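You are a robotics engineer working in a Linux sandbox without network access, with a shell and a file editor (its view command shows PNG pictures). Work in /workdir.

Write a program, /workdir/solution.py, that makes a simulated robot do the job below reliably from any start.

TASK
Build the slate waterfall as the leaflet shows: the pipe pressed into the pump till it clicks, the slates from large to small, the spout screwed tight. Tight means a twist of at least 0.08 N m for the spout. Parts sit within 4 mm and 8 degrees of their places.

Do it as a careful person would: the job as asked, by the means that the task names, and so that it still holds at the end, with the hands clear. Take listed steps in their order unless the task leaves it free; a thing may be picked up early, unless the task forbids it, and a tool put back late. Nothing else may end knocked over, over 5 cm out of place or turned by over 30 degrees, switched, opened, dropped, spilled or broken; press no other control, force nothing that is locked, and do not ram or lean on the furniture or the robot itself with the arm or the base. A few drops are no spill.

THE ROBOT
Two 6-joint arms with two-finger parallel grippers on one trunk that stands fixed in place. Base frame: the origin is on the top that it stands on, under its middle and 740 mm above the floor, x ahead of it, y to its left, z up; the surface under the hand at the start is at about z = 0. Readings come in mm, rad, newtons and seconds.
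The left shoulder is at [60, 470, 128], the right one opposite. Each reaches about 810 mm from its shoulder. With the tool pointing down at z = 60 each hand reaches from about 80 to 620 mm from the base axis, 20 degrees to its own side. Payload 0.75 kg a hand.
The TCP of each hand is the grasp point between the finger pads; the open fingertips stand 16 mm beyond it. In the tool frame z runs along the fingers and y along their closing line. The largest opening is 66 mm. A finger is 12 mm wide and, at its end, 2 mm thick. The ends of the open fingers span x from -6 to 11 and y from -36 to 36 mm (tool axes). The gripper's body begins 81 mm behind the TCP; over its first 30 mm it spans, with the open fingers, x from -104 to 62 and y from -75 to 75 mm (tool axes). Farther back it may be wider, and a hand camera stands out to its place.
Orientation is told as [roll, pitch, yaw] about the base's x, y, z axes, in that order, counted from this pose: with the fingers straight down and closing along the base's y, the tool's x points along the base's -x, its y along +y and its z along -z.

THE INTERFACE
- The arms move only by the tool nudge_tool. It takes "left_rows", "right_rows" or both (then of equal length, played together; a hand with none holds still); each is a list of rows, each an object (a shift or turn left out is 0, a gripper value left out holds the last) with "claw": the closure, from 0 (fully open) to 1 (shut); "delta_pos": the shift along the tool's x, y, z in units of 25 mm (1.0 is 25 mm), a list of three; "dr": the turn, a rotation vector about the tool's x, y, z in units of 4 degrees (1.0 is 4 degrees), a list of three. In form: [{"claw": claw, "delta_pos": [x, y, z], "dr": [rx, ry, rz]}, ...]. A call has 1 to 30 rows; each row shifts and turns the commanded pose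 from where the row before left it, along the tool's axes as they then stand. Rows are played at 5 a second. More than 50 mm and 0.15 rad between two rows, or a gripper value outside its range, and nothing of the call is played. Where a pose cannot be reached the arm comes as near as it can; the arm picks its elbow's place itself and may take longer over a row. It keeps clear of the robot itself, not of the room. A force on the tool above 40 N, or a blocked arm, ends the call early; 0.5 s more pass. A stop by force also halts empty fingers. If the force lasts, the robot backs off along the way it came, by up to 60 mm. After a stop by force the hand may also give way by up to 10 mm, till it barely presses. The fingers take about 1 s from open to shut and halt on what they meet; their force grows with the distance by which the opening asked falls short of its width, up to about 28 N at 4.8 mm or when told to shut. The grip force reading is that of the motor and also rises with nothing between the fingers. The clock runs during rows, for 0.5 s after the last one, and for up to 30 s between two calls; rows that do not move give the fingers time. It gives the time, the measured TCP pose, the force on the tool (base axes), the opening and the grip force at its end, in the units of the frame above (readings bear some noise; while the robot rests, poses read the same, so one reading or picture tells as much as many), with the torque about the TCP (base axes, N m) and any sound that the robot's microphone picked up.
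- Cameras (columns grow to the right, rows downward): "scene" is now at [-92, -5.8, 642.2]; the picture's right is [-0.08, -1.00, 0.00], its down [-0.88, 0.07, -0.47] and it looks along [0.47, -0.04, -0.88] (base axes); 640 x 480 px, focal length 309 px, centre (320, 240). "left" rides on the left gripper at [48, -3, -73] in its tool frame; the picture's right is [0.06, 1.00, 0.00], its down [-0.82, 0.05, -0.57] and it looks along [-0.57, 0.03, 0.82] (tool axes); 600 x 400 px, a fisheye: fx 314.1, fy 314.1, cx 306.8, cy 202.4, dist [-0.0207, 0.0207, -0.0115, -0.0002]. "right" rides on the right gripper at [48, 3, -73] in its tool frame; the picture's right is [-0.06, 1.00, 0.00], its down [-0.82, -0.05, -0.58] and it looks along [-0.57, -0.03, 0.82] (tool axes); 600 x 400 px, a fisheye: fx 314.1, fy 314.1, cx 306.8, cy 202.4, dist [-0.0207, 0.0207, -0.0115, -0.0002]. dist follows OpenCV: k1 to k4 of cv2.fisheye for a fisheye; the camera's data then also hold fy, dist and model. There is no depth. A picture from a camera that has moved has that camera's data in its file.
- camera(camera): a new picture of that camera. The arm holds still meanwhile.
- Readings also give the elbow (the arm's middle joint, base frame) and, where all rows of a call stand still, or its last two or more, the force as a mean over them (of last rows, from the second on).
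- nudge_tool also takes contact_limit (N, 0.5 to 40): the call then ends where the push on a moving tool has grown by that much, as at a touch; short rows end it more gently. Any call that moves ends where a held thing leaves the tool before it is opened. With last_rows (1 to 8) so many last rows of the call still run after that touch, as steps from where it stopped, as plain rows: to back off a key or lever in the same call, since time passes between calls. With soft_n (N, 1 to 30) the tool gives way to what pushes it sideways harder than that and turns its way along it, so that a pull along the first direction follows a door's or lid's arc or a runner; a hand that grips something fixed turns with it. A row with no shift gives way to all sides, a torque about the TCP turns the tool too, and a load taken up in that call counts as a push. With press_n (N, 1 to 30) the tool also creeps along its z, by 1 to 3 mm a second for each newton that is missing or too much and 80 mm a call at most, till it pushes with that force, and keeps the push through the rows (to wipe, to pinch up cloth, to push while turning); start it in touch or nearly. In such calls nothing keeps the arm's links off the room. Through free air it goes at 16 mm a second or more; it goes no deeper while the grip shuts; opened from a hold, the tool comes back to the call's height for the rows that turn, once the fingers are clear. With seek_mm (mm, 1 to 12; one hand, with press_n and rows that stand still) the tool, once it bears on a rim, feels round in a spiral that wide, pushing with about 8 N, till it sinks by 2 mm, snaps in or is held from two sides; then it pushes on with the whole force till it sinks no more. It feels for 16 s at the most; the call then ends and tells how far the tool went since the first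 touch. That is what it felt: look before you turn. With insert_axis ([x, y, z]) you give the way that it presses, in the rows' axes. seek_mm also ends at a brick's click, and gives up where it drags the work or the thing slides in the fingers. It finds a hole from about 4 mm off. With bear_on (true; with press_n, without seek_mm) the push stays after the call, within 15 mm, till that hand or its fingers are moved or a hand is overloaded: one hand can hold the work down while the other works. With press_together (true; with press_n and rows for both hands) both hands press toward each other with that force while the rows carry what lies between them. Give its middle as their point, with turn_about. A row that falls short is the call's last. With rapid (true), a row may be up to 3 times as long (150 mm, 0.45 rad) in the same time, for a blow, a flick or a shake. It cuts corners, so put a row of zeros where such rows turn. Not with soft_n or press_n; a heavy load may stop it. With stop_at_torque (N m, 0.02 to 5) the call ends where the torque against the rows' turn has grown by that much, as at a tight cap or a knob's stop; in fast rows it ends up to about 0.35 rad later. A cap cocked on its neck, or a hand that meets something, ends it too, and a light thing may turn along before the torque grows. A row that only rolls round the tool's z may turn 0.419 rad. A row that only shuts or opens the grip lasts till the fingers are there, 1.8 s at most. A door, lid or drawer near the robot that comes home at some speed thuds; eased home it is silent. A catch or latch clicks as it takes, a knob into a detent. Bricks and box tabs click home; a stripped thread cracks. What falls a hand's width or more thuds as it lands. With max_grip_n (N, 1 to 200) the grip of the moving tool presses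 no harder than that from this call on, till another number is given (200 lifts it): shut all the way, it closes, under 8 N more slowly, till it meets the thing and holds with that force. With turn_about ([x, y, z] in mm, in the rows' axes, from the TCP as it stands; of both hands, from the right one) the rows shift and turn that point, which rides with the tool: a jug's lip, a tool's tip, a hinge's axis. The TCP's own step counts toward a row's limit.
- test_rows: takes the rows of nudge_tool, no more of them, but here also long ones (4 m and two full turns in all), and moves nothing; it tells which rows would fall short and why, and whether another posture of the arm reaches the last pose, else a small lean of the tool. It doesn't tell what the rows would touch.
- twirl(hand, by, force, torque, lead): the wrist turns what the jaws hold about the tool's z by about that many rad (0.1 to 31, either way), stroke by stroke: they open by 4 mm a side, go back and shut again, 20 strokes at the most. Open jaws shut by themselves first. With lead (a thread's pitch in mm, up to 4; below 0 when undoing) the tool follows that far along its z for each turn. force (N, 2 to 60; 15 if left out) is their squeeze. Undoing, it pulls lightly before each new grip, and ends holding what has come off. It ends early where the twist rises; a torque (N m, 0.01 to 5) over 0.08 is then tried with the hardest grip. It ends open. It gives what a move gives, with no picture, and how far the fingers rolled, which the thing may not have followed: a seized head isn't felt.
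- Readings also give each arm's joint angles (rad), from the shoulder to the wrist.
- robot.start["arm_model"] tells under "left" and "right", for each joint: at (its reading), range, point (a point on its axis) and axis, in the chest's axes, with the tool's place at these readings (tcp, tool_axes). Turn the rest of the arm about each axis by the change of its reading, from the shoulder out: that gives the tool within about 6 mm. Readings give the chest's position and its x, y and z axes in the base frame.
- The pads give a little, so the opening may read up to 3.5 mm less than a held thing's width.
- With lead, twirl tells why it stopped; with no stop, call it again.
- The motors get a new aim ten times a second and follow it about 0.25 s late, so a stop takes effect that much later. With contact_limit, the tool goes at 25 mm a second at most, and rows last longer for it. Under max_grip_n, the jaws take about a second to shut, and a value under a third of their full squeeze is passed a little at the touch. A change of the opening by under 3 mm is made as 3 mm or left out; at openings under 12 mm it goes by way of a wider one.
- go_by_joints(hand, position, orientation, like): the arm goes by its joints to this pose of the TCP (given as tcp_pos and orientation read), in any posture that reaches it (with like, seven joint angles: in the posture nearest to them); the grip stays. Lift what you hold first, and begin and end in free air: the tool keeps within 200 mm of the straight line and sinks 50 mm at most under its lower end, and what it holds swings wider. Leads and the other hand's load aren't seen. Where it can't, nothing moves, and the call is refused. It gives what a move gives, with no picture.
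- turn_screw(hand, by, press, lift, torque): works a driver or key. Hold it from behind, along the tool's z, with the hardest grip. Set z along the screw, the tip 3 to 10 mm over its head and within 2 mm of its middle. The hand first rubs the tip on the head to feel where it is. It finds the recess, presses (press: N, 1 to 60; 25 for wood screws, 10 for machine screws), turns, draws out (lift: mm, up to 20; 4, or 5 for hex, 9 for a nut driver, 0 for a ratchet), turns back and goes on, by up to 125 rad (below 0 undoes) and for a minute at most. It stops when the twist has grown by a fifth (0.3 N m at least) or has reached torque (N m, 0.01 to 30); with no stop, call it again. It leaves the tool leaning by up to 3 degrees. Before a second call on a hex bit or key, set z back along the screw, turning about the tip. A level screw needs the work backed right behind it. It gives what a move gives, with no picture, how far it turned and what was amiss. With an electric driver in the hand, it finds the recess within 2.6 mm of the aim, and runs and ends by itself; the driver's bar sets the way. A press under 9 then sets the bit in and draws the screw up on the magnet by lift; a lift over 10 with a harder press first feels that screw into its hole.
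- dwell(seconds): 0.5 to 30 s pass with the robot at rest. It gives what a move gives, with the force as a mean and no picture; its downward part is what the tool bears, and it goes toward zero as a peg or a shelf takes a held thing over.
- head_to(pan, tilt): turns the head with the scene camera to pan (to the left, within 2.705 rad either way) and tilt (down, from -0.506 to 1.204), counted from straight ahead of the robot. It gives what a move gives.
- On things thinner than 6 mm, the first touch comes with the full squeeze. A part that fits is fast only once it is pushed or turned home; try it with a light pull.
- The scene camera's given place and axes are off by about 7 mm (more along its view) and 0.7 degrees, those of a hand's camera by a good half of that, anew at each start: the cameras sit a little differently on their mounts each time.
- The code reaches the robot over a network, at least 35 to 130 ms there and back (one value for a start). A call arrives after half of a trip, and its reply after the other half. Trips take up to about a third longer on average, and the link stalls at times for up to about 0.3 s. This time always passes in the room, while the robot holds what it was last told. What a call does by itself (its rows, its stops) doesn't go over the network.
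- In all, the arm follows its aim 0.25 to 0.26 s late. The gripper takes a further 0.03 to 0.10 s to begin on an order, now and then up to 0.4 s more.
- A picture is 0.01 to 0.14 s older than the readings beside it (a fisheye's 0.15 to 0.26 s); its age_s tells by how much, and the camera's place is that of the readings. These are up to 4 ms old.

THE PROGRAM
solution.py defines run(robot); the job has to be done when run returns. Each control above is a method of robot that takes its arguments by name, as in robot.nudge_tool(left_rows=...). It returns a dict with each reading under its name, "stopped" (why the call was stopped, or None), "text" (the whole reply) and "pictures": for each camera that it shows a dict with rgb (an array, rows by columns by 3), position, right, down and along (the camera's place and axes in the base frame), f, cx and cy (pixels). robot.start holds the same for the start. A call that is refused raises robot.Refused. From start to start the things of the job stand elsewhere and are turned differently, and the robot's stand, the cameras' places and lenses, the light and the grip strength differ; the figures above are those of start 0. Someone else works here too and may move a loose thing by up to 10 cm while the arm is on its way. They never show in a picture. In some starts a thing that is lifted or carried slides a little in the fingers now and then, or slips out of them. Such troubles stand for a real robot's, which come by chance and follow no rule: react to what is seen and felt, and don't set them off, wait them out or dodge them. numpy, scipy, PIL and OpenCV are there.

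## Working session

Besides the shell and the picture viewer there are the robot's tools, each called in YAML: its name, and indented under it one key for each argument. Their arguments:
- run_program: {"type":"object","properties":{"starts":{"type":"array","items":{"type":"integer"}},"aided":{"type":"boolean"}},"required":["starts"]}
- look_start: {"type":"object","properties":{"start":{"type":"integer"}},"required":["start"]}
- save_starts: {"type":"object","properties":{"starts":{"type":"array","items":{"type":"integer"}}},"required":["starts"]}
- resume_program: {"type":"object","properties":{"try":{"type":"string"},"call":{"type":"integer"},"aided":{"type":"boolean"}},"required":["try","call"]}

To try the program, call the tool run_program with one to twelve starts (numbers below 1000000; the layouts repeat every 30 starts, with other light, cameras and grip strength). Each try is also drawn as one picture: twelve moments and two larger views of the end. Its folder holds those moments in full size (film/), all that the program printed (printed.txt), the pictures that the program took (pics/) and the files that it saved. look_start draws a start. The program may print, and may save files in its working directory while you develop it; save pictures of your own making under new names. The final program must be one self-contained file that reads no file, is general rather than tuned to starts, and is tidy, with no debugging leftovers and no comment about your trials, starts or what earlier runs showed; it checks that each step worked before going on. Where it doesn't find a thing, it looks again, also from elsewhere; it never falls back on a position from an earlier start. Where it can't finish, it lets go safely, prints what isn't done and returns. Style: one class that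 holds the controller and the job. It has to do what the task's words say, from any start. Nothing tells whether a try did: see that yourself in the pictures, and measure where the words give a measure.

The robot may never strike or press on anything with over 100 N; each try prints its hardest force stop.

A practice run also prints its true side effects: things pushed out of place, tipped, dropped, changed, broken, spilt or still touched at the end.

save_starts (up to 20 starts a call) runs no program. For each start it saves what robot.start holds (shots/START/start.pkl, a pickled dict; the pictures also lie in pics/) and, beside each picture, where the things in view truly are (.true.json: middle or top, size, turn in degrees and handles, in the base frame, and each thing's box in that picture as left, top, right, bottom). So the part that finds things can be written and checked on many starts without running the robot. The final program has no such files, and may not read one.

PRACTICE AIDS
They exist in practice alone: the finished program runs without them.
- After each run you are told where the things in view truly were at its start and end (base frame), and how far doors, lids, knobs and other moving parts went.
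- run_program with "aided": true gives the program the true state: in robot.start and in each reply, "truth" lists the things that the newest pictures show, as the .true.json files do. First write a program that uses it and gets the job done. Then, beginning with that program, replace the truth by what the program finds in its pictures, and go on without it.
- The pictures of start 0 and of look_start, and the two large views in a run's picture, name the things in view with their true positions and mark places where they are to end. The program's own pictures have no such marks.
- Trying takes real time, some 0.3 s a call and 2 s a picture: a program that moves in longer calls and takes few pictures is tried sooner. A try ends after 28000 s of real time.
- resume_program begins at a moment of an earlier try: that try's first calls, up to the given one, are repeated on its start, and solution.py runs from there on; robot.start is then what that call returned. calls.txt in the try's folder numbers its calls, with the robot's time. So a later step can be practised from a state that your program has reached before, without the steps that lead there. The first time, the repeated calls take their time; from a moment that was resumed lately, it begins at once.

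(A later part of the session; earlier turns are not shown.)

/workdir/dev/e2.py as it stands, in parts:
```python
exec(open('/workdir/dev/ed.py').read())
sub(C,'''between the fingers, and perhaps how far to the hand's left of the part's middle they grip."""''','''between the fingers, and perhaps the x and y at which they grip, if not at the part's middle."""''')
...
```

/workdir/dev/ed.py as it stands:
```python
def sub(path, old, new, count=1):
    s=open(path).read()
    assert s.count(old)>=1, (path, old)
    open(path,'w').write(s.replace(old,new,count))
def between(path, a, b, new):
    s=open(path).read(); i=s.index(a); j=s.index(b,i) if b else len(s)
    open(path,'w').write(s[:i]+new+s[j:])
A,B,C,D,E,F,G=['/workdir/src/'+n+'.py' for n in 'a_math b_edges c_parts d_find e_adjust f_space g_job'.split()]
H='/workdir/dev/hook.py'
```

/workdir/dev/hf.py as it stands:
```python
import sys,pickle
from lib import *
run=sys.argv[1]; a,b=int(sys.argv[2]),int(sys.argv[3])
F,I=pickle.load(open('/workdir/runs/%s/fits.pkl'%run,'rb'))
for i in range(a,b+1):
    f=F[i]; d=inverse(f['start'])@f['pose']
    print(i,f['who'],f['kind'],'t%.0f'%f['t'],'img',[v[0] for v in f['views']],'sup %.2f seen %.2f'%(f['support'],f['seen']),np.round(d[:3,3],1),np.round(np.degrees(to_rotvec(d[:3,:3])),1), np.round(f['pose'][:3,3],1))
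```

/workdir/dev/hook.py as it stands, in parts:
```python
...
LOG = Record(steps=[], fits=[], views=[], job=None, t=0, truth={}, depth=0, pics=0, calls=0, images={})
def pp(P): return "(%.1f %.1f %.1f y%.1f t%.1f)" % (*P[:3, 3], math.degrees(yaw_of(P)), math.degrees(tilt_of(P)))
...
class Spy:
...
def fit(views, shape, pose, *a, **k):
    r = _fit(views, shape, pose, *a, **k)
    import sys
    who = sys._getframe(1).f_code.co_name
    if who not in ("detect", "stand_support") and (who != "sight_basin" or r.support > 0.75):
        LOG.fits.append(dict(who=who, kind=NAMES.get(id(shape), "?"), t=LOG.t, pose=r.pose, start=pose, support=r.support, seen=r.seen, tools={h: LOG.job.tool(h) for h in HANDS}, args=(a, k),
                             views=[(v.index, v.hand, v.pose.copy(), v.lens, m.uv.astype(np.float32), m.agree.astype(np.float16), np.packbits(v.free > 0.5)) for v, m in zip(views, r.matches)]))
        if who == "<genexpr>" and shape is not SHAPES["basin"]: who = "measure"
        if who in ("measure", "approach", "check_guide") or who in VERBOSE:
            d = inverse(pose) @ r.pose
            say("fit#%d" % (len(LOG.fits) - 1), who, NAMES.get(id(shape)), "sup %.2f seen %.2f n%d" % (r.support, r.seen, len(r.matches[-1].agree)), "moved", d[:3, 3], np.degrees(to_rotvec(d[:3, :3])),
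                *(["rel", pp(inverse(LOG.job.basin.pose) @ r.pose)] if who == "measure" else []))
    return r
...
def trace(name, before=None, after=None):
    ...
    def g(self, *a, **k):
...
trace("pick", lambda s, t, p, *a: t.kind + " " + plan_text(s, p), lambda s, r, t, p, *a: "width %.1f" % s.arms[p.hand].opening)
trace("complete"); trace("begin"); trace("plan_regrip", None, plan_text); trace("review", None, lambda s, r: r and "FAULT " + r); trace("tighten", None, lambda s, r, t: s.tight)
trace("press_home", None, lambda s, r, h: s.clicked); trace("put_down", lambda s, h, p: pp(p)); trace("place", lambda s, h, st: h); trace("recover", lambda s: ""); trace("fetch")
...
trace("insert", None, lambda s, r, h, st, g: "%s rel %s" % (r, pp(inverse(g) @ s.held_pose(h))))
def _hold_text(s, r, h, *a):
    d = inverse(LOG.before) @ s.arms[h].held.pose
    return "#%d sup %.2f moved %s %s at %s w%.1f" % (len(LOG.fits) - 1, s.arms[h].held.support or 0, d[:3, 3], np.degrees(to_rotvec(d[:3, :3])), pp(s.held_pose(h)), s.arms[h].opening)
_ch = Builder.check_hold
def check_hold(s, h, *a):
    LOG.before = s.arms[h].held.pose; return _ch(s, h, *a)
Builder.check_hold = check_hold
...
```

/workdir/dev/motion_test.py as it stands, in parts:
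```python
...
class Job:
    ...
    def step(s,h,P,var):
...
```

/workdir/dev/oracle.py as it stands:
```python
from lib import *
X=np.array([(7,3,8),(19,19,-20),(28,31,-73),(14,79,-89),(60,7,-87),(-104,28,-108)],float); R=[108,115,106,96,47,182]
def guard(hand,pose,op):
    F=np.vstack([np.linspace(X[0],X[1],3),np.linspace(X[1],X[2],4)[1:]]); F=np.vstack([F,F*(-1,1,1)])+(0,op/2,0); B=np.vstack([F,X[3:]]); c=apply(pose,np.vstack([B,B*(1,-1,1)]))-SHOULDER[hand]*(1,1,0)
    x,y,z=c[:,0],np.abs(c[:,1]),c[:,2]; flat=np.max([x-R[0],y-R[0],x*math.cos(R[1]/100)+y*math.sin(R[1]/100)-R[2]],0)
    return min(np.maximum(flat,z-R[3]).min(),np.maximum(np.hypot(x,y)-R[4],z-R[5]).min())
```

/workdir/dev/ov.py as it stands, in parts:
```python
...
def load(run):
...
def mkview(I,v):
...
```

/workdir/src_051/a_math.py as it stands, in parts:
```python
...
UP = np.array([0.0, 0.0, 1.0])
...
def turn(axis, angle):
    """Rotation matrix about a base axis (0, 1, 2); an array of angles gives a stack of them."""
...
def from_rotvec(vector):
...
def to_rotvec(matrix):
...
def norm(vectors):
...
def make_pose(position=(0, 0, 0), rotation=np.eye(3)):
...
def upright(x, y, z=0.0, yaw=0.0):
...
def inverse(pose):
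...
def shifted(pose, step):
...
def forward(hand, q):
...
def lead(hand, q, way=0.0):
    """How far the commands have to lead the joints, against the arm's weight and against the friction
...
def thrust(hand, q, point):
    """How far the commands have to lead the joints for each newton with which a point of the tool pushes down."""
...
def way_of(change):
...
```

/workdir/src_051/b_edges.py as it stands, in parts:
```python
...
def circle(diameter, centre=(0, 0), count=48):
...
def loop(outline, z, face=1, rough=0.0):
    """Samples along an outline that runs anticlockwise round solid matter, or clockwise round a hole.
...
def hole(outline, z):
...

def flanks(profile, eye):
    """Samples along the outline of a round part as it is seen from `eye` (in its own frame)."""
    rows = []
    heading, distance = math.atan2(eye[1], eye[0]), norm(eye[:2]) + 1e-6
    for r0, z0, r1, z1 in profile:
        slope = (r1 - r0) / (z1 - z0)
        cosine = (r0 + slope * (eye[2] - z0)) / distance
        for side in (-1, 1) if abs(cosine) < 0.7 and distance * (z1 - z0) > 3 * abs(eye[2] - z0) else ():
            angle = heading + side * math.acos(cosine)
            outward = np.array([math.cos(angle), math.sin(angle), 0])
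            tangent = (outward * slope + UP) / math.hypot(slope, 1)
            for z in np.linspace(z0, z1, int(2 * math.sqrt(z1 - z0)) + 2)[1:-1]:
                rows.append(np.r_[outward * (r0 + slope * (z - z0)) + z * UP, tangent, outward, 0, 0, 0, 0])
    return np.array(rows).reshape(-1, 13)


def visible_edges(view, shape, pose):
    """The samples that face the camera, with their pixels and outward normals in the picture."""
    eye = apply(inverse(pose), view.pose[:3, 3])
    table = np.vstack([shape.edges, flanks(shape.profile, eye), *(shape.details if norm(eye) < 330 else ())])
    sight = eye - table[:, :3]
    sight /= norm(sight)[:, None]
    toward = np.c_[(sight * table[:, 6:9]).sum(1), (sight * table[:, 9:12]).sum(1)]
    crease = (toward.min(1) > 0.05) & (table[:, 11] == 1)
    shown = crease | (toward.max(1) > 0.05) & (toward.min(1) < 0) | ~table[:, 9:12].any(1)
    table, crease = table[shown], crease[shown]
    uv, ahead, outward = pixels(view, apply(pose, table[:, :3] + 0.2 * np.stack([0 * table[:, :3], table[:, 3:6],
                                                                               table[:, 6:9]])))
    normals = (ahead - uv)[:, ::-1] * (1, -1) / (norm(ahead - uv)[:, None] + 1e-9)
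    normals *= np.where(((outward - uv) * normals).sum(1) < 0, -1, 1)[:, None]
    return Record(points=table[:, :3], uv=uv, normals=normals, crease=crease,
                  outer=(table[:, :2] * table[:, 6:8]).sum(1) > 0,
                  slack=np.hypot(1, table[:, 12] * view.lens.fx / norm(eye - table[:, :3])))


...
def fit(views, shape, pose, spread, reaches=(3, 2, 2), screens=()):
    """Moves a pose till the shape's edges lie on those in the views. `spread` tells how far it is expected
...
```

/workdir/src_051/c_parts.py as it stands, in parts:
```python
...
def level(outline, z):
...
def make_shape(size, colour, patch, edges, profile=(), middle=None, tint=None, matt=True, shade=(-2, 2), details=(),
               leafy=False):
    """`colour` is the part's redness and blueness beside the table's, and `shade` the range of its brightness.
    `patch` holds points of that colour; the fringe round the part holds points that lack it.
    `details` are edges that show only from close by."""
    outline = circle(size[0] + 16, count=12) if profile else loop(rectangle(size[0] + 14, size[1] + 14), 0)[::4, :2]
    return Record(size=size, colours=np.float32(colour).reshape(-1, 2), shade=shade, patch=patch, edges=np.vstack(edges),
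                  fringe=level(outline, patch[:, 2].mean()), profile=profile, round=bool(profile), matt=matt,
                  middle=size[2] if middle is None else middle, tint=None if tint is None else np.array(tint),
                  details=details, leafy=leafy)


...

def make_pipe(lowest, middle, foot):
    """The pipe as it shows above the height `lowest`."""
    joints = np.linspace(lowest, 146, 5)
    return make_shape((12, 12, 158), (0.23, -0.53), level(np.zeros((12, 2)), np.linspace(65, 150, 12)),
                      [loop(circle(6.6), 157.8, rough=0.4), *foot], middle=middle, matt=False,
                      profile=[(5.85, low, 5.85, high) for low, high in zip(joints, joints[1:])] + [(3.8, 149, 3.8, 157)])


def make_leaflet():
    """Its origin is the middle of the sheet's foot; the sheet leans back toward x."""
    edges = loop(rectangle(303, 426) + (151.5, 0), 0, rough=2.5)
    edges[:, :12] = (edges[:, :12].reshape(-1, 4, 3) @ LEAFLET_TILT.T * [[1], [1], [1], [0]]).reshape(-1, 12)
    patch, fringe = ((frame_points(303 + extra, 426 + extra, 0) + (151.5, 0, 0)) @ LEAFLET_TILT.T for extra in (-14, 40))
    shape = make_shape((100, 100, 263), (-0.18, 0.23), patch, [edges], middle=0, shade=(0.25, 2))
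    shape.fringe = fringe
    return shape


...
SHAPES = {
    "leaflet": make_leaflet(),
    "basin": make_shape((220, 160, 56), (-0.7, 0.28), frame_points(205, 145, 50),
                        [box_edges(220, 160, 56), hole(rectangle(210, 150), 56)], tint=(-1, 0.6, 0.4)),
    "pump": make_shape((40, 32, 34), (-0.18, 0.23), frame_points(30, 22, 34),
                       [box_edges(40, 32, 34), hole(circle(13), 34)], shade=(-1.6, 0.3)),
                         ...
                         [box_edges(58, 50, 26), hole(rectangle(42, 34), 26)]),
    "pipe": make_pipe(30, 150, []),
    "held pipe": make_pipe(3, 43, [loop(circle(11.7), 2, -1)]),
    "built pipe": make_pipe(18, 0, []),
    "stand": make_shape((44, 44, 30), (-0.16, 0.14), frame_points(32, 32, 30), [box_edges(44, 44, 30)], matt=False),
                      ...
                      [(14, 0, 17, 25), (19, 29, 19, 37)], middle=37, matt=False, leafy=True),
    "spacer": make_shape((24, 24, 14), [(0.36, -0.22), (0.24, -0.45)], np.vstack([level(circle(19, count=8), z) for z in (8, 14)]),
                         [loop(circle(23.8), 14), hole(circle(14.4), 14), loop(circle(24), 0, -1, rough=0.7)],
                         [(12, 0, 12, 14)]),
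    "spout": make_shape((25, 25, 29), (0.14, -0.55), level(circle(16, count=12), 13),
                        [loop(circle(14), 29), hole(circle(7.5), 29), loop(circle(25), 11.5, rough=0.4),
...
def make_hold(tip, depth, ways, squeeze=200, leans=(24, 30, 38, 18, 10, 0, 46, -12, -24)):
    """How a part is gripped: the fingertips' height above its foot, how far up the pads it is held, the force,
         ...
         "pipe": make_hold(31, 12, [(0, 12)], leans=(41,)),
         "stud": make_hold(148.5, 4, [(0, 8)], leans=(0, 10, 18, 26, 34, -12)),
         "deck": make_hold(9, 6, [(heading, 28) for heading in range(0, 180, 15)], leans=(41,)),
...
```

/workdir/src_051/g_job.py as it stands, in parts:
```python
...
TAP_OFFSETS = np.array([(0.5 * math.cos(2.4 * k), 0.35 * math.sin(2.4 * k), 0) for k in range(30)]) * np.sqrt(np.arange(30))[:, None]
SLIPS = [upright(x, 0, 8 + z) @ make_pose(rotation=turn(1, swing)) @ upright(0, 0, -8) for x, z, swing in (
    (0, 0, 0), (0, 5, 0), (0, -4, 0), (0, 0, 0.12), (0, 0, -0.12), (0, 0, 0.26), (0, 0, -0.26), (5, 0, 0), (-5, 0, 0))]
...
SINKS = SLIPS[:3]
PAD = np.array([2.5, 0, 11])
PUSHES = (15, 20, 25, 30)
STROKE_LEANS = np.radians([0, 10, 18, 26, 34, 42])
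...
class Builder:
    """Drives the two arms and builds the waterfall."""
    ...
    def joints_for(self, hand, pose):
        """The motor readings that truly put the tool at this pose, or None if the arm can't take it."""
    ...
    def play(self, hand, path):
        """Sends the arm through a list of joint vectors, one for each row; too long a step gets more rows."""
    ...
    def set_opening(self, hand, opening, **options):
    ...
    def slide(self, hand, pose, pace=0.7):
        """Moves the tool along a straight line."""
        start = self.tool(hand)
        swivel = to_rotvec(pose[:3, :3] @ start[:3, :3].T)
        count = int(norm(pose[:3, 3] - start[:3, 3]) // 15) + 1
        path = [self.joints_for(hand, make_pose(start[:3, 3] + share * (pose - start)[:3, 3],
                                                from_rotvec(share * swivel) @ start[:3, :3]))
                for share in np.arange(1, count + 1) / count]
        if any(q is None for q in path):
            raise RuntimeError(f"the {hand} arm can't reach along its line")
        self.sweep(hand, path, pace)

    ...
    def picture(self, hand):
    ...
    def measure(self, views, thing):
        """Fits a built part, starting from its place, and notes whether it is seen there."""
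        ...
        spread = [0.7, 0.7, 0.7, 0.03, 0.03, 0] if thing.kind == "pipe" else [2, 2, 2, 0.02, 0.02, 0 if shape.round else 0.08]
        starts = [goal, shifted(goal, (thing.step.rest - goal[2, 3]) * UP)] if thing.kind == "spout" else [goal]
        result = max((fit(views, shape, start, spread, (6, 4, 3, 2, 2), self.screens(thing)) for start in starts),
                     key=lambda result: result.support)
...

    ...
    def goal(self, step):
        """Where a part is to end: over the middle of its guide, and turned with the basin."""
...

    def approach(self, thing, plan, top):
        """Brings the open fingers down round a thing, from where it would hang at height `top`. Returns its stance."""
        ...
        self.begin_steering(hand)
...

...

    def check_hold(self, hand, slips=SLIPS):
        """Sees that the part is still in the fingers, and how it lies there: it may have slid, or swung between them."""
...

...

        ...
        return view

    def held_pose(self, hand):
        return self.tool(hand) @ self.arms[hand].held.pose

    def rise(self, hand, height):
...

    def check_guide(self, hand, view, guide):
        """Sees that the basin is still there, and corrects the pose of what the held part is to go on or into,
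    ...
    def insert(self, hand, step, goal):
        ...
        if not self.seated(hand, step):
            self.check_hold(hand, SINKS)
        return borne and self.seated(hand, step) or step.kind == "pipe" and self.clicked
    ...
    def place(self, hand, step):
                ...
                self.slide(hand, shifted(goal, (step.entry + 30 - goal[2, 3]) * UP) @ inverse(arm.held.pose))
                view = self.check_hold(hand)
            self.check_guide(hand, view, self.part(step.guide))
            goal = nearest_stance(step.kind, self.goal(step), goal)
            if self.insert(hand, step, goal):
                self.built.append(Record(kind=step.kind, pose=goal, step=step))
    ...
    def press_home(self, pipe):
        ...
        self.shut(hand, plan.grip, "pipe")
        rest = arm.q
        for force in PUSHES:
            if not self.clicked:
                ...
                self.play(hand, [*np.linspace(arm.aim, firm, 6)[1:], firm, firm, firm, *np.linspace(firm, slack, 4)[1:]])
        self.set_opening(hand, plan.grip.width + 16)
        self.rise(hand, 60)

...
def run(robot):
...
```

```bash
cd /workdir; python3 - <<'EOF'
exec(open('/workdir/dev/ed.py').read())
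between(G,'SLIPS = [','PAD = ','''SINKS = [upright(0, 0, z) for z in (0, -4, -8, 4)]
SHIFTS = [upright(x, 0) for x in (5, -5)] + [upright(0, 0, 0, angle) for angle in np.radians([3, -3, 6, -6, 10, -10, 16, -16])]
SWINGS = [upright(0, 0, 8) @ make_pose(rotation=turn(1, angle)) @ upright(0, 0, -8)
          for size in (0.12, 0.26, 0.4, 0.55) for angle in (size, -size)]
PIPE_LEANS = [make_pose(rotation=from_rotvec([*lean, 0]))
              for lean in [(0, 0), *circle(0.04, count=6), *circle(0.08, count=12)]]
''')
between(G,'    def check_hold(','    def held_pose','''    def check_hold(self, hand, free=True):
        """Sees that the part is still in the fingers, and how it lies there. Most likely it has stayed or slid
        along its height; where it hangs `free`, a shift or a swing can be seen too."""
        arm = self.arms[hand]
        held, shape = arm.held, SHAPES.get(f"held {arm.held.kind}", SHAPES[arm.held.kind])
        view = self.picture(hand)
        if arm.opening < held.width - 5:
            raise RuntimeError(f"the {held.kind} has slipped out of the fingers")
        tool, screens, usual = self.tool(hand), self.screens(), held.support or 0.75
        loose = np.array([2, 2, 2, 0.05, 0.05, 0 if shape.round else 0.05])
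        firm = loose * (0, 1, 1, 1, 0, 0) if held.kind == "pipe" else loose

        def fitted(pose, spread, reaches=(10, 7, 5, 3, 2, 2)):
            return fit([view], shape, tool @ pose, spread, reaches, screens)

        best = fitted(held.pose, firm) if held.support is None else fitted(held.pose, 0.03 * firm, (2, 2))
        slid = [held.pose @ sink for sink in SINKS]
        turned = [swing @ held.pose for swing in SWINGS] + [held.pose @ shift for shift in SHIFTS]
        for starts, spread in (slid, firm), (turned if free else [], loose):
            for start in starts if best.support < usual - 0.15 else ():
                result = fitted(start, spread)
                if result.support > max(best.support + 0.08, usual - 0.15) and result.seen > 0.6 * best.seen:
                    best = result
        if best.support > usual - 0.2:
            held.pose, held.support = inverse(tool) @ best.pose, np.clip(best.support, 0.7, 0.9)
        held.askew = best.support < 0.35 or norm(to_rotvec((held.pose @ held.grip.pose)[:3, :3])) > 0.2
        return view

''')
sub(G,'self.check_hold(hand, SINKS)','self.check_hold(hand, free=False)')
sub(G,'''        starts = [goal, shifted(goal, (thing.step.rest - goal[2, 3]) * UP)] if thing.kind == "spout" else [goal]
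''','''        changes = {"pipe": PIPE_LEANS[::-1], "spout": [np.eye(4), upright(0, 0, thing.step.rest - goal[2, 3])]}
        starts = [goal @ change for change in changes.get(thing.kind, [np.eye(4)])]
''')
sub(G,'''                view = self.check_hold(hand)
            self.check_guide''','''                view = self.check_hold(hand)
            if arm.held.askew:
                raise RuntimeError(f"the {step.kind} lies askew in the fingers")
            self.check_guide''')
between(G,'''        rest = arm.q
        for force in PUSHES''','''        self.set_opening(hand, plan.grip.width + 16)
        self.rise(hand, 60)''','''        start = self.tool(hand)
        for force in PUSHES:
            rest = self.joints_for(hand, shifted(start, (self.tool(hand) - start)[2, 3] * UP))
            if not self.clicked and rest is not None:
                give = force * thrust(hand, rest, PAD)
                firm = rest + lead(hand, rest, way_of(give)) + give
                self.play(hand, [*np.linspace(arm.aim, firm, 6)[1:], firm, firm])
        self.play(hand, list(np.linspace(arm.aim, arm.q + lead(hand, arm.q), 4)[1:]))
''')
sub(C,'"stud": make_hold(148.5,','"stud": make_hold(150.5,')
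sub(G,'PUSHES = (15, 20, 25, 30)','PUSHES = (8, 15, 20, 25, 30)')
sub(B,'''def flanks(profile, eye):''','''def flanks(profile, eye, rough):''')
sub(B,'tangent, outward, 0, 0, 0, 0])','tangent, outward, 0, 0, 0, rough])')
sub(B,'flanks(shape.profile, eye)','flanks(shape.profile, eye, shape.rough)')
sub(C,'''               leafy=False):''','''               leafy=False, rough=0.0):''')
sub(C,'details=details, leafy=leafy)','details=details, leafy=leafy, rough=rough)')
sub(C,'def make_pipe(lowest, middle, foot):','def make_pipe(lowest, middle, foot=(), rough=0.0):')
sub(C,'middle=middle, matt=False,\n','middle=middle, matt=False, rough=rough,\n')
sub(C,'make_pipe(30, 150, [])','make_pipe(30, 150)')
sub(C,'make_pipe(18, 0, [])','make_pipe(18, 0)')
sub(C,'[loop(circle(11.7), 2, -1)])','[loop(circle(11.7), 2, -1)], rough=0.5)')
between(C,'    "spacer": make_shape','    "spout": make_shape','''    "spacer": make_spacer(hole(circle(14.4), 14)),
    "held spacer": make_spacer(),
''')
sub(C,'def make_leaflet():','''def make_spacer(*bore):
    patch = np.vstack([level(circle(19, count=8), z) for z in (8, 14)])
    return make_shape((24, 24, 14), [(0.36, -0.22), (0.24, -0.45)], patch,
                      [loop(circle(23.8), 14), *bore, loop(circle(24), 0, -1, rough=0.7)], [(12, 0, 12, 14)])


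def make_leaflet():''')
sub(H,'''def check_hold(s, h, *a):
    LOG.before = s.arms[h].held.pose; return _ch(s, h, *a)''','''def check_hold(s, h, *a, **k):
    LOG.before = s.arms[h].held.pose; return _ch(s, h, *a, **k)''')
sub(H,'def _hold_text(s, r, h, *a):','def _hold_text(s, r, h, *a, **k):')
sub(H,'return "#%d sup %.2f moved','return ("ASKEW " if s.arms[h].held.askew else "") + "#%d sup %.2f moved')
sub(H,'''        if who == "<genexpr>" and shape is not SHAPES["basin"]: who = "measure"
''','')
sub(H,'''        if who in ("measure", "approach",''','''        if who in ("approach",''')
sub(H,'''trace("complete"); ''','''trace("measure", None, lambda s, r, v, t: "%s seen %s #%d sup %.2f rel %s" % (t.kind, t.seen, len(LOG.fits) - 1, max(f["support"] for f in LOG.fits[-19 if t.kind == "pipe" else -2 if t.kind == "spout" else -1:]), pp(inverse(s.basin.pose) @ t.pose)))
trace("complete"); ''')
sub(H,'''if who not in ("detect", "stand_support") and''','''if who not in ("detect", "stand_support") and''')
EOF
cat > dev/rehold.py <<'EOF'
from ov import *
import lib
def replay(run):
    F,I=load(run); seq=[]; last=None; new=True
    for i,f in enumerate(F):
        if f['who']=='approach': new=True
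        if f['who']!='fitted' or f['views'][0][0]==last: continue
        v=f['views'][0]; last=v[0]; hand=v[1]; tool=f['tools'][hand]; k=f['kind'].replace('held ','')
        s=Builder.__new__(Builder)
        if new:
            P=inverse(tool)@f['start']; held=Record(kind=k,pose=P,width=0,support=None,grip=Record(pose=inverse(P))); n=0
        new=False
        V=mkview(I,v); s.arms={hand:Record(held=held,opening=10)}; s.picture=lambda h:V; s.tool=lambda h:tool
        scr=f['args'][0][2]; s.screens=lambda:scr
        before=held.pose; sups=[]; of=lib.fit
        def spy(*a,**kw): r=of(*a,**kw); sups.append(r.support); return r
        lib.fit=spy; z=(tool@held.pose)[2,3]
        nfit=sum(1 for g in F[i:i+20] if g['who']=='fitted' and g['views'][0][0]==last)
        seat = n>1 and nfit in (1,4) and F[i+nfit]['who']!='check_guide' and k!='deck'
        s.check_hold(hand,not seat); lib.fit=of
        d=inverse(before)@held.pose; a,b=d[:3,3],np.degrees(to_rotvec(d[:3,:3]))
        if np.abs(a).max()>(1.5 if n==0 else .6) or np.abs(b).max()>(2.5 if n==0 else 1) or max(sups)<0.6 or held.askew or k=='pipe':
            print(run[-8:],'#%d t%.0f'%(i,f['t']),k,'n',n,'seat'*seat,'z%.0f sup %.2f/%.2f'%(z,sups[0],max(sups)),len(sups),np.round(a,1),np.round(b,1),'ASKEW'*bool(held.askew),flush=True)
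        n+=1
for r in sys.argv[1:]: replay(r)
EOF
cd dev; (python3 rehold.py 042_start61 042_start74 042_start79 042_start81 049_start118 049_start96 049_start97 049_start98 > /tmp/a.txt &  python3 rehold.py 051_start126 051_start127 051_start129 051_start135 051_start137 051_start149 > /tmp/b.txt; wait); cat /tmp/a.txt /tmp/b.txt
```

```text
start126 #35 t144 pump n 1  z99 sup 0.40/0.95 5 [-0.4  0.  -1.4] [ 0.8  2.  -0.6] 
start126 #57 t246 jacket n 0  z100 sup 0.50/0.85 23 [ 1.2  2.  -1.3] [ 2.  -1.7  5.4] 
start126 #67 t264 jacket n 1  z96 sup 0.24/0.75 23 [0. 0. 0.] [0. 0. 0.] ASKEW
start126 #139 t441 pipe n 0  z99 sup 0.95/0.95 1 [-0.  -0.3  0. ] [ 0.3 -0.  -0. ] 
start126 #140 t453 pipe n 1  z99 sup 0.93/0.93 1 [-0. -0. -0.] [-0.  0. -0.] 
start126 #150 t456 pipe n 2  z66 sup 0.95/0.95 1 [-0. -0. -0.] [-0. -0.  0.] 
start126 #172 t592 deck n 2  z65 sup 0.33/0.81 5 [-0.5  0.2  0.1] [0.5 1.9 0.2] 
start126 #239 t758 cup n 0  z96 sup 0.75/0.75 1 [ 3.8  1.  -2.5] [ 0.6 -0.3 -0. ] 
start126 #305 t1065 large slate n 0  z95 sup 0.34/0.61 23 [ 1.  -4.8  1.7] [ -1.7  -0.3 -10.4] 
start126 #357 t1228 spacer n 0  z96 sup 0.86/0.86 1 [ 1.9 -0.1 -0.2] [-0.1 -1.6  0. ] 
start126 #422 t1577 small slate n 0  z96 sup 0.25/0.52 23 [0. 0. 0.] [0. 0. 0.] ASKEW
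start126 #432 t1585 small slate n 1  z98 sup 0.25/0.65 23 [-3.4 -3.4  2.6] [-22.5  22.2   0.1] ASKEW
start127 #64 t336 pipe n 0  z100 sup 0.93/0.93 1 [-0.  -0.6 -2.2] [ 0.4 -0.   0. ] 
start127 #65 t349 pipe n 1  z98 sup 0.86/0.86 1 [-0. -0. -0.] [-0. -0. -0.] 
start127 #66 t352 pipe n 2  z70 sup 0.96/0.96 1 [ 0. -0. -0.] [-0. -0. -0.] 
start127 #149 t630 cup n 0  z101 sup 0.86/0.86 1 [ 3.6 -0.6 -0.8] [-0.3 -0.1  0. ] 
start127 #177 t728 cup n 1  z120 sup 0.06/0.67 23 [0. 0. 0.] [0. 0. 0.] ASKEW
start127 #187 t731 cup n 2  z81 sup 0.08/0.71 23 [0. 0. 0.] [0. 0. 0.] ASKEW
start127 #215 t808 largest slate n 1  z99 sup 0.25/0.89 5 [-0.3 -0.1 -6.2] [-0.3  0.5 -0.1] 
start127 #378 t1526 small slate n 0  z99 sup 0.78/0.78 1 [-0.3 -0.9 -2.3] [-0.1 -0.5 -0.2] 
start129 #76 t336 pipe n 0  z100 sup 0.96/0.96 1 [ 0.   0.2 -2.7] [ 0.7 -0.  -0. ] 
start129 #77 t348 pipe n 1  z99 sup 0.94/0.94 1 [-0.  0. -0.] [-0.  0.  0.] 
start129 #87 t351 pipe n 2  z67 sup 0.96/0.96 1 [ 0.  0. -0.] [-0.  0.  0.] 
start129 #90 t360 pipe n 3 seat z37 sup 0.39/0.89 5 [-0.   1.2  0. ] [ 1.5 -0.   0. ] 
start129 #94 t366 pipe n 4  z68 sup 0.66/0.93 5 [-0.  -0.3 -2.4] [-0.3 -0.  -0. ] 
start129 #106 t375 pipe n 5 seat z35 sup 0.75/0.82 5 [ 0.  0. -0.] [0. 0. 0.] 
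start129 #110 t380 pipe n 6  z66 sup 0.65/0.65 1 [-0. -0.  0.] [ 0. -0.  0.] 
start129 #122 t446 pipe n 7 seat z30 sup 0.31/0.80 5 [-0.   3.6 -7.9] [3.8 0.  0. ] 
start129 #126 t464 pipe n 8  z90 sup 0.54/0.70 5 [ 0.  -0.2 -2.7] [-0.  0. -0.] 
start129 #136 t475 pipe n 9 seat z8 sup 0.77/0.77 1 [-0.  0. -0.] [ 0.  0. -0.] 
start129 #140 t485 pipe n 10  z87 sup 0.38/0.81 23 [-23.4  -1.6   7. ] [-2.  23.2 -1.8] ASKEW
start129 #150 t500 pipe n 11 seat z-10 sup 0.08/0.38 5 [0. 0. 0.] [0. 0. 0.] ASKEW
start129 #154 t510 pipe n 12  z94 sup 0.10/0.34 23 [0. 0. 0.] [0. 0. 0.] ASKEW
start129 #164 t526 pipe n 13 seat z-10 sup 0.04/0.40 5 [0. 0. 0.] [0. 0. 0.] ASKEW
start129 #168 t536 pipe n 14  z93 sup 0.11/0.32 23 [0. 0. 0.] [0. 0. 0.] ASKEW
start129 #178 t551 pipe n 15 seat z-10 sup 0.09/0.33 5 [0. 0. 0.] [0. 0. 0.] ASKEW
start129 #182 t561 pipe n 16  z92 sup 0.10/0.32 23 [0. 0. 0.] [0. 0. 0.] ASKEWTraceback (most recent call last):
  File "/workdir/dev/rehold.py", line 25, in <module>
    for r in sys.argv[1:]: replay(r)
                           ~~~~~~^^^
  File "/workdir/dev/rehold.py", line 20, in replay
    s.check_hold(hand,not seat); lib.fit=of
    ~~~~~~~~~~~~^^^^^^^^^^^^^^^
  File "/workdir/src/g_job.py", line 724, in check_hold
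    best = fitted(held.pose, firm) if held.support is None else fitted(held.pose, 0.03 * firm, (2, 2))
           ~~~~~~^^^^^^^^^^^^^^^^^
  File "/workdir/src/g_job.py", line 722, in fitted
    return fit([view], shape, tool @ pose, spread, reaches, screens)
  File "/workdir/dev/rehold.py", line 16, in spy
    def spy(*a,**kw): r=of(*a,**kw); sups.append(r.support); return r
                        ~~^^^^^^^^^
  File "/workdir/src/b_edges.py", line 179, in fit
    matches = [match_edges(view, shape, moved(change), reach, screens) for view in views]
               ~~~~~~~~~~~^^^^^^^^^^^^^^^^^^^^^^^^^^^^^^^^^^^^^^^^^^^^
  File "/workdir/src/b_edges.py", line 141, in match_edges
    seen &= ~screened(view.pose[:3, 3], apply(pose, edges.points), screens)
             ~~~~~~~~^^^^^^^^^^^^^^^^^^^^^^^^^^^^^^^^^^^^^^^^^^^^^^^^^^^^^^
  File "/workdir/src/f_space.py", line 50, in screened
    half = (box.half + 0.8 * box.rounding) * ((0.9, 0.9, 1) if box.cylinder else 1) - 0.5
            ^^^^^^^^
AttributeError: 'numpy.ndarray' object has no attribute 'half'
Traceback (most recent call last):
  File "/workdir/dev/rehold.py", line 25, in <module>
    for r in sys.argv[1:]: replay(r)
                           ~~~~~~^^^
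  File "/workdir/dev/rehold.py", line 19, in replay
    seat = n>1 and nfit in (1,4) and F[i+nfit]['who']!='check_guide' and k!='deck'
                                     ~^^^^^^^^
IndexError: list index out of range
```

```bash
cd /workdir/dev; sed -i "s/and F\[i+nfit\]/and F[min(i+nfit,len(F)-1)]/" rehold.py; (python3 rehold.py 049_start118 049_start96 049_start97 049_start98 > /tmp/a.txt &  python3 rehold.py 051_start135 051_start137 051_start149 > /tmp/b.txt; wait); cat /tmp/a.txt /tmp/b.txt | grep -v "pipe n . .*/0.9. 1 "; python3 hf.py 051_start127 175 178; python3 ov.py 051_start127 176f 177f 187f 051_start126 57f 67f 422f; awk '$1>=705 && $1<=760' ../runs/051_start127/log.txt | cut -c1-200
```

```text
start118 #253 t923 large slate n 0  z100 sup 0.79/0.79 1 [ 1.5 -0.6 -1.6] [-0.  -0.1  0.5] 
start118 #292 t1093 middle slate n 0  z97 sup 0.90/0.90 1 [ 1.9 -0.1 -0. ] [ 0.2 -0.3 -0.2] 
start118 #316 t1180 spacer n 0  z96 sup 0.77/0.77 1 [ 0.2 -0.6  0.8] [-0.1  3.   0. ] 
start118 #317 t1188 spacer n 1  z205 sup 0.62/0.70 5 [ 3.3 -0.  -2.5] [0.3 1.8 0. ] 
start118 #331 t1246 small slate n 0  z98 sup 0.26/0.47 23 [0. 0. 0.] [0. 0. 0.] ASKEW
start118 #341 t1257 small slate n 1  z99 sup 0.29/0.46 23 [0. 0. 0.] [0. 0. 0.] ASKEW
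start118 #386 t1409 spacer n 0  z99 sup 0.83/0.83 1 [ 0.9 -0.3 -1.9] [-0.7 -0.3 -0. ] 
_start96 #42 t147 pump n 2  z40 sup 0.34/0.91 5 [ 0.7 -0.  -1.9] [ 0.1 -2.1  0.2] 
_start97 #50 t244 jacket n 1  z98 sup 0.19/0.87 5 [-0.3 -0.  -4.1] [ 0.  -0.4 -0.1] 
_start97 #100 t484 deck n 2  z64 sup 0.15/0.82 5 [-0.   0.  -4.3] [0.1 0.3 2.3] 
_start98 #79 t176 pump n 0  z97 sup 0.97/0.97 1 [-0.6 -1.5 -0. ] [0.3 0.1 0. ] 
_start98 #96 t320 jacket n 0  z97 sup 0.84/0.84 1 [-1.6  0.6 -0.6] [ 0.  -0.1  0.1] 
start135 #52 t214 jacket n 0  z99 sup 0.91/0.91 1 [ 1.7  0.7 -0.6] [ 0.4 -0.9  0.3] 
start135 #53 t227 jacket n 1  z99 sup 0.18/0.92 5 [-0.4 -0.1 -2.8] [-0.3  0.9  0.2] 
start135 #121 t567 deck n 2  z60 sup 0.30/0.80 5 [-0.  -0.4  0.2] [-1.5  0.1  0. ] 
start137 #131 t552 deck n 2  z64 sup 0.30/0.69 5 [ 0.1 -0.5  0.3] [-1.7 -0.1  0.3] 
start137 #174 t670 cup n 0  z101 sup 0.60/0.73 5 [ 1.4  0.1 -5.2] [-0.1 -0.4  0. ] 
start137 #218 t841 largest slate n 0  z96 sup 0.75/0.75 1 [0.8 0.5 0.2] [ 2.6 -0.2  5.2] 
start137 #279 t1076 large slate n 0  z97 sup 0.96/0.96 1 [ 0.  -0.1 -3.4] [-0.3 -0.1 -0.5] 
start137 #333 t1319 middle slate n 1  z208 sup 0.52/0.92 5 [-0.3 -0.1 -2.1] [-0.4  0.3  0.1] 
start137 #363 t1408 middle slate n 1  z208 sup 0.36/0.88 5 [-0.5  0.  -5. ] [-0.   0.7  0.3] 
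start149 #182 t602 cup n 1  z119 sup 0.18/0.73 5 [ 0.1 -0.1 -3. ] [-0.3  0.2  0. ] 
start149 #211 t668 cup n 0  z100 sup 0.94/0.94 1 [ 2.  -0.9  1.1] [ 0.2 -0.1 -0. ] 
175 approach cup t707 img [71, 74] sup 0.82 seen 0.69 [-0.2  0.1 -0.2] [0. 0. 0.] [466.7  56.6  -0.2]
176 fitted cup t722 img [75] sup 0.87 seen 0.47 [ 1.  -0.6  0.5] [ 0.3 -1.2  0. ] [466.   56.1  99.6]
177 fitted cup t728 img [76] sup 0.07 seen 0.37 [ 0. -0.  0.] [-0. -0.  0.] [311.9 190.8 119.7]
178 fitted cup t728 img [76] sup 0.42 seen 0.38 [-4.3 -0.4 -0.1] [-0.8  3.2 -0. ] [315.7 192.8 119.6]
 707 fit#175 approach cup sup 0.82 seen 0.69 n88 moved [-0.2  0.1 -0.2] [0. 0. 0.]
 715 steps 69:0.6,1.1,-0.8|2 59:-0.0,0.7,-1.5|1 51:-0.1,0.5,-0.6|2 44:0.3,0.3,-0.8|1 38:0.5,0.3,1.0|2 33:0.1,-0.1,-0.2|3 29:0.2,-0.4,-0.5|2
 722 check_hold -> #176 sup 0.87 moved [ 1.  -0.6  0.5] [ 0.3 -1.2  0. ] at (466.0 56.1 99.6 y-105.2 t1.1) w36.3
 722 pick -> width 36.3
 722 place left
 728 check_hold -> #186 sup 0.87 moved [0. 0. 0.] [0. 0. 0.] at (311.9 190.8 119.7 y-158.1 t0.3) w36.3
 731 check_hold -> #196 sup 0.87 moved [0. 0. 0.] [0. 0. 0.] at (313.6 190.3 81.3 y-158.0 t0.5) w36.3
 731 fit#197 check_guide basin sup 0.70 seen 0.55 n143 moved [ 0.3 -0.4 -0.2] [ 0.  0. -0.]
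 731 fit#198 check_guide deck sup 0.89 seen 0.29 n150 moved [ 0.3 -0.7  0.1] [-0.  0. -0.]
 735 lower -> 76:0.6,-0.3,0.2|0 70:0.7,0.4,-0.3|2 65:-0.3,1.0,-0.7|2 61:-0.5,0.6,-0.2|2 58:0.9,1.1,0.0|2
 739 enter -> True after 4 steps: 57:0.3,-0.7,-0.8|1 54:1.0,0.9,-0.4|1 50:-0.4,-0.1,-0.6|2 48:0.1,-0.1,-0.6|1
 741 lower -> CONTACT 40:-0.2,0.3,0.6|1 34:0.1,0.1,1.3|5 31:-0.1,-0.5,4.0|11
 741 insert -> True rel (0.2 0.4 12.0 y-0.0 t0.3)
```

View /workdir/view/a.png

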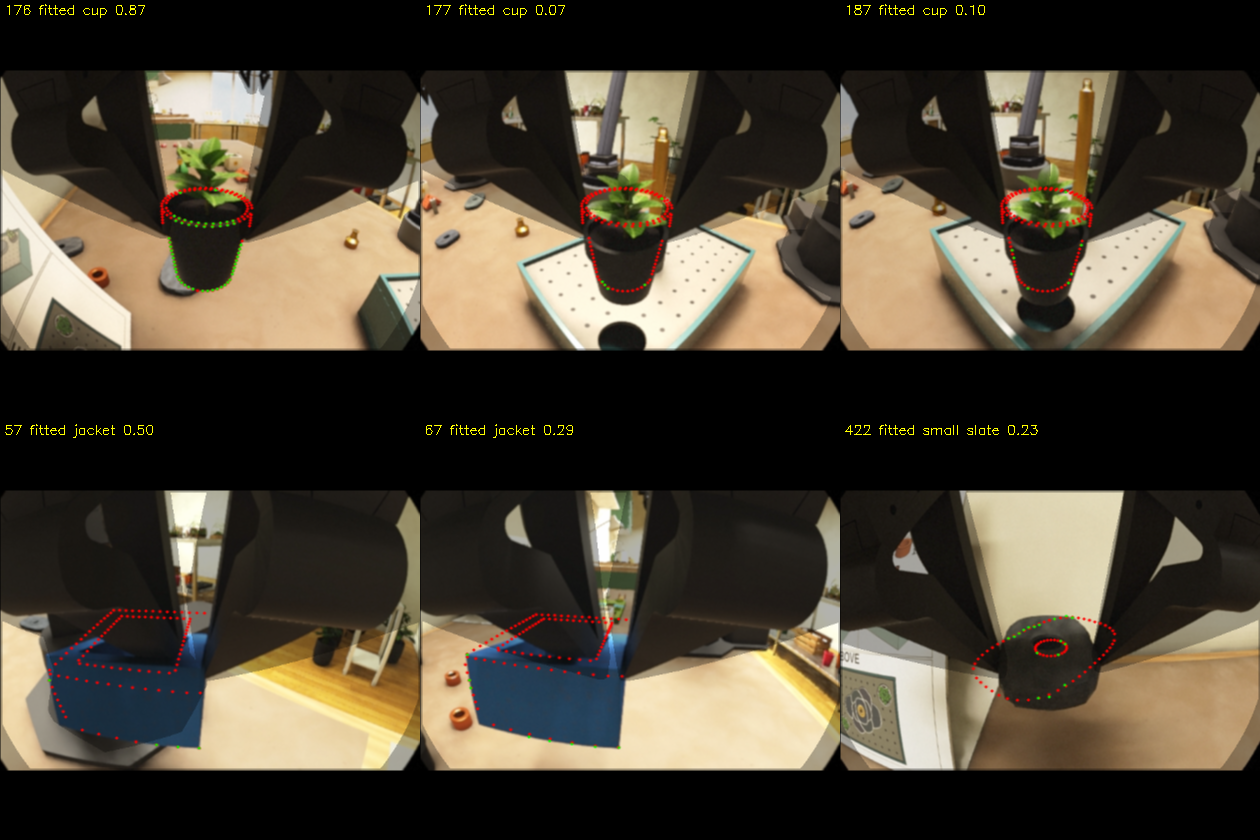

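```bash
cd /workdir; python3 - <<'EOF'
exec(open('/workdir/dev/ed.py').read())
between(G,'        firm = loose * (0, 1, 1','        held.askew =','''        firm = loose * (0, 1, 1, 1, 0, 0) if held.kind in ("pipe", "spacer", "spout") else loose

        def fitted(pose, spread, reaches=(10, 7, 5, 3, 2, 2)):
            return fit([view], shape, tool @ pose, spread, reaches, screens)

        best = fitted(held.pose, firm) if held.support is None else fitted(held.pose, 0.03 * firm, (2, 2))
        enough, shown = np.clip(best.support + 0.3, 0.5, usual - 0.15), 0.6 * best.seen
        slid = [held.pose @ sink for sink in SINKS]
        turned = [swing @ held.pose for swing in SWINGS] + [held.pose @ shift for shift in SHIFTS] if free else []
        for starts, spread, margin in (slid, firm, 0.08), (turned, loose, 0.15):
            rivals = [fitted(start, spread) for start in starts if best.support < usual - 0.15]
            best = max([best, *(rival for rival in rivals if rival.seen > shown
                                and rival.support > max(best.support + margin, enough))], key=lambda result: result.support)
        if best.support > min(enough, usual - 0.2):
            held.pose, held.support = inverse(tool) @ best.pose, np.clip(best.support, 0.7, 0.9)
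''')
EOF
cd dev; (python3 rehold.py 049_start118 049_start96 049_start97 049_start98 051_start135 > /tmp/a.txt &  python3 rehold.py 051_start126 051_start127 051_start137 051_start149 > /tmp/b.txt; wait); cat /tmp/a.txt /tmp/b.txt | grep -v "pipe n . .*/0.9. 1 " | grep "spacer\|spout\|cup\|ASKEW"
```

```text
start118 #316 t1180 spacer n 0  z96 sup 0.85/0.85 1 [ 0.  -0.4  1.8] [-0.  0.  0.] 
start118 #331 t1246 small slate n 0  z98 sup 0.26/0.47 23 [0. 0. 0.] [0. 0. 0.] ASKEW
start118 #341 t1257 small slate n 1  z99 sup 0.29/0.46 23 [0. 0. 0.] [0. 0. 0.] ASKEW
start118 #386 t1409 spacer n 0  z99 sup 0.81/0.81 1 [-0.  -0.1 -1.5] [-0.7 -0.  -0. ] 
start126 #67 t264 jacket n 1  z96 sup 0.24/0.75 23 [0. 0. 0.] [0. 0. 0.] ASKEW
start126 #239 t758 cup n 0  z96 sup 0.75/0.75 1 [ 3.8  1.  -2.5] [ 0.6 -0.3 -0. ] 
start126 #422 t1577 small slate n 0  z96 sup 0.25/0.52 23 [0. 0. 0.] [0. 0. 0.] ASKEW
start126 #432 t1585 small slate n 1  z98 sup 0.25/0.65 23 [-3.4 -3.4  2.6] [-22.5  22.2   0.1] ASKEW
start126 #461 t1733 spacer n 1  z208 sup 0.45/0.74 5 [-0.   0.1 -0.6] [ 0.4  0.  -0. ] 
start127 #149 t630 cup n 0  z101 sup 0.86/0.86 1 [ 3.6 -0.6 -0.8] [-0.3 -0.1  0. ] 
start127 #177 t728 cup n 1  z120 sup 0.06/0.67 23 [  0.2  -0.4 -10.6] [-0.4 -0.6  0. ] 
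start137 #174 t670 cup n 0  z101 sup 0.60/0.73 5 [ 1.4  0.1 -5.2] [-0.1 -0.4  0. ] 
start149 #182 t602 cup n 1  z119 sup 0.18/0.73 5 [ 0.1 -0.1 -3. ] [-0.3  0.2  0. ] 
start149 #211 t668 cup n 0  z100 sup 0.94/0.94 1 [ 2.  -0.9  1.1] [ 0.2 -0.1 -0. ] 
```

```bash
cd /workdir; grep -A28 -m1 "install ======== largest" runs/051_start149/log.txt | cut -c1-230; cd dev; python3 hf.py 051_start149 222 236
```

```text
 704 install ======== largest slate
 710 confirm -> True right largest slate (32.9 -313.3 0.0 y171.2 t0.0) 1.87 #226 true largest slate [35.0, -315.0, 5.0] y171
 710 plan_relay -> right lean 38 w 60 cost 7.6 from (32.9 -313.3 0.0 y-8.8 t0.0) to (425.0 100.0 0.0 y90.0 t0.0)
 710 pick largest slate right lean 38 w 60 cost 7.6 from (32.9 -313.3 0.0 y-8.8 t0.0) to (425.0 100.0 0.0 y90.0 t0.0)
 742 fit#227 approach largest slate sup 0.76 seen 0.92 n76 moved [0.3 1.4 1.4] [0.  0.  0.6]
 749 steps 50:-0.0,-0.1,-1.2|2 40:-0.3,0.2,1.1|3 32:-0.4,-0.1,0.5|2 25:0.3,0.6,0.0|2 19:-0.9,-0.2,-0.7|2 14:0.8,-1.7,0.1|2 10:-0.7,-0.5,-0.8|1
 752 TROUBLE in pick the fingers didn't get the largest slate
 752 recover 
 760 install ======== largest slate
 769 confirm -> False right largest slate (32.4 -314.7 1.4 y171.8 t0.0) 1.87 #228
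 776 confirm -> True right largest slate (76.7 -338.5 0.0 y156.7 t0.0) 1.76 #231 true largest slate [80.0, -340.0, 5.0] y157
 776 plan_relay -> None
 776 TROUBLE in fetch no hand can take the largest slate to its place
 776 recover 
 780 install ======== largest slate
 782 confirm -> True right largest slate (76.7 -338.4 0.0 y156.8 t0.0) 1.82 #234 true largest slate [80.0, -340.0, 5.0] y157
 782 plan_relay -> None
 782 TROUBLE in fetch no hand can take the largest slate to its place
 782 recover 
 785 install ======== largest slate
 788 confirm -> True right largest slate (76.4 -338.6 0.0 y156.8 t0.0) 1.81 #237 true largest slate [80.0, -340.0, 5.0] y157
 788 plan_relay -> None
 788 TROUBLE in fetch no hand can take the largest slate to its place
 788 recover 
 791 install ======== largest slate
 794 confirm -> True right largest slate (76.4 -338.6 0.0 y156.8 t0.0) 1.80 #240 true largest slate [80.0, -340.0, 5.0] y157
 794 plan_relay -> None
 794 TROUBLE in fetch no hand can take the largest slate to its place
 794 recover 
222 <genexpr> deck t704 img [74, 75] sup 0.93 seen 0.71 [ 1.   0.6 -0.5] [ 0.1 -0.1  0.1] [200.4  35.1  45.5]
223 <genexpr> cup t704 img [74, 75] sup 0.50 seen 0.29 [-2.4  0.2 -2.2] [-0.2 -0.4  0. ] [284.9  68.9  20.8]
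224 recognise largest slate t710 img [76] sup 0.87 seen 1.00 [ 0.  -0.1  0. ] [0.  0.  0.4] [  32.9 -313.3    0. ]
225 recognise spacer t710 img [76] sup 0.85 seen 1.00 [-0.1  0.3  0. ] [0. 0. 0.] [ 151.5 -130.9    0. ]
226 recognise spacer t710 img [76] sup 0.85 seen 0.68 [0.5 0.1 0. ] [0. 0. 0.] [ 166.3 -177.6    0. ]
227 approach largest slate t742 img [76, 77] sup 0.76 seen 0.92 [0.3 1.4 1.4] [0.  0.  0.6] [  32.4 -314.7    1.4]
228 recognise largest slate t769 img [78] sup 0.29 seen 1.00 [ 1.2 -0.   0. ] [ 0.   0.  -0.6] [  45.8 -320.7    1.4]
229 recognise largest slate t776 img [79] sup 0.76 seen 1.00 [ 0.4 -0.2  0. ] [ 0.   0.  -0.6] [  76.7 -338.5    0. ]
230 recognise spacer t776 img [79] sup 0.89 seen 1.00 [-0.1 -0.5  0. ] [0. 0. 0.] [ 165.  -178.1    0. ]
231 recognise smallest slate t776 img [79] sup 0.00 seen 0.00 [0. 0. 0.] [0. 0. 0.] [ 256. -348.    0.]
232 recognise largest slate t782 img [80] sup 0.82 seen 1.00 [ 0.6 -0.1  0. ] [0.  0.  0.1] [  76.7 -338.4    0. ]
233 recognise spacer t782 img [80] sup 0.91 seen 1.00 [-0.2  0.   0. ] [0. 0. 0.] [ 164.7 -178.1    0. ]
234 recognise smallest slate t782 img [80] sup 0.00 seen 0.00 [0. 0. 0.] [0. 0. 0.] [ 256.  -347.9    0. ]
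235 recognise largest slate t788 img [81] sup 0.81 seen 1.00 [ 0.2 -0.2  0. ] [0.  0.  0.1] [  76.4 -338.6    0. ]
236 recognise spacer t788 img [81] sup 0.94 seen 1.00 [-0.1 -0.4  0. ] [0. 0. 0.] [ 164.6 -177.9    0. ]
```

```bash
cd /workdir/dev; python3 ov.py 051_start149 224f 227f 229f; python3 - <<'EOF'
from lib import *
S=pickle.load(open('/workdir/runs/051_start149/steps.pkl','rb'))
s=[x for x in S if 742<x['t']<750][-1]; P=forward('right',s['q']); print(P)
EOF
cat plan2.py; python3 plan.py 29 6 7 8 9
```

```text
[[  -0.74    0.41    0.53   -3.1 ]
 [   0.31    0.91   -0.27 -320.8 ]
 [  -0.6    -0.03   -0.8    18.5 ]
 [   0.      0.      0.      1.  ]]
from plan import *
import plan
def why(s,t,hold,hands=HANDS):
    for hand in hands:
        R=[]
        for way,lean in itertools.product(hold.ways,hold.leans):
            g=make_grip(hold,lean,*way)
            for st in stances(t.kind,t.pose):
                path=s.shaft(hand,st@g.pose,100)
                if path is None: continue
                op,gap=s.opening_for(hand,path,g,s.obstacles(t)); room=gaps(*arm_balls(hand,path,hand_balls(op)),SHOULDER_GUARDS).min()
                o=min(guard(hand,forward(hand,q),g.width+7) for q in path); top=s.clearance(hand,path[-1],s.obstacles(t),hand_balls(op))[0]
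                R.append((round(min(gap,o,top-9),1),'gap %.0f room %.0f oracle %.0f top %.0f'%(gap,room,o,top),way,lean,round(math.degrees(yaw_of(st)))))
        for r in sorted(R)[::-1][:4]: print(hand,r)
def near(s,xy): return min(s.loose,key=lambda t:norm(t.pose[:2,3]-xy))
if __name__=='__main__':
    LEAF[7][0]=(519,211); s=job(layout(7),7); t=near(s,(653,-40)); why(s,t,HOLDS['spacer'])
    s=job(layout(29),29); t=near(s,(35,-315)); print(math.degrees(yaw_of(t.pose))); why(s,t,HOLDS[t.kind]); why(s,t,MAKESHIFTS[t.kind])
    print([(x.kind,x.pose[:2,3]) for x in s.loose])
29 basin [204.  35.] 172 tests 1268 largest slate*(35,-315) w60 l46 c9.5 g3/408; ?spou
6 basin [335. 201.] -73 tests 169 ?spou
7 basin [217. 177.] 157 tests 302 ?spou
8 basin [324. -34.] -87 tests 6 ?spou
9 basin [299.  54.] -26 tests 214 ?spou
```

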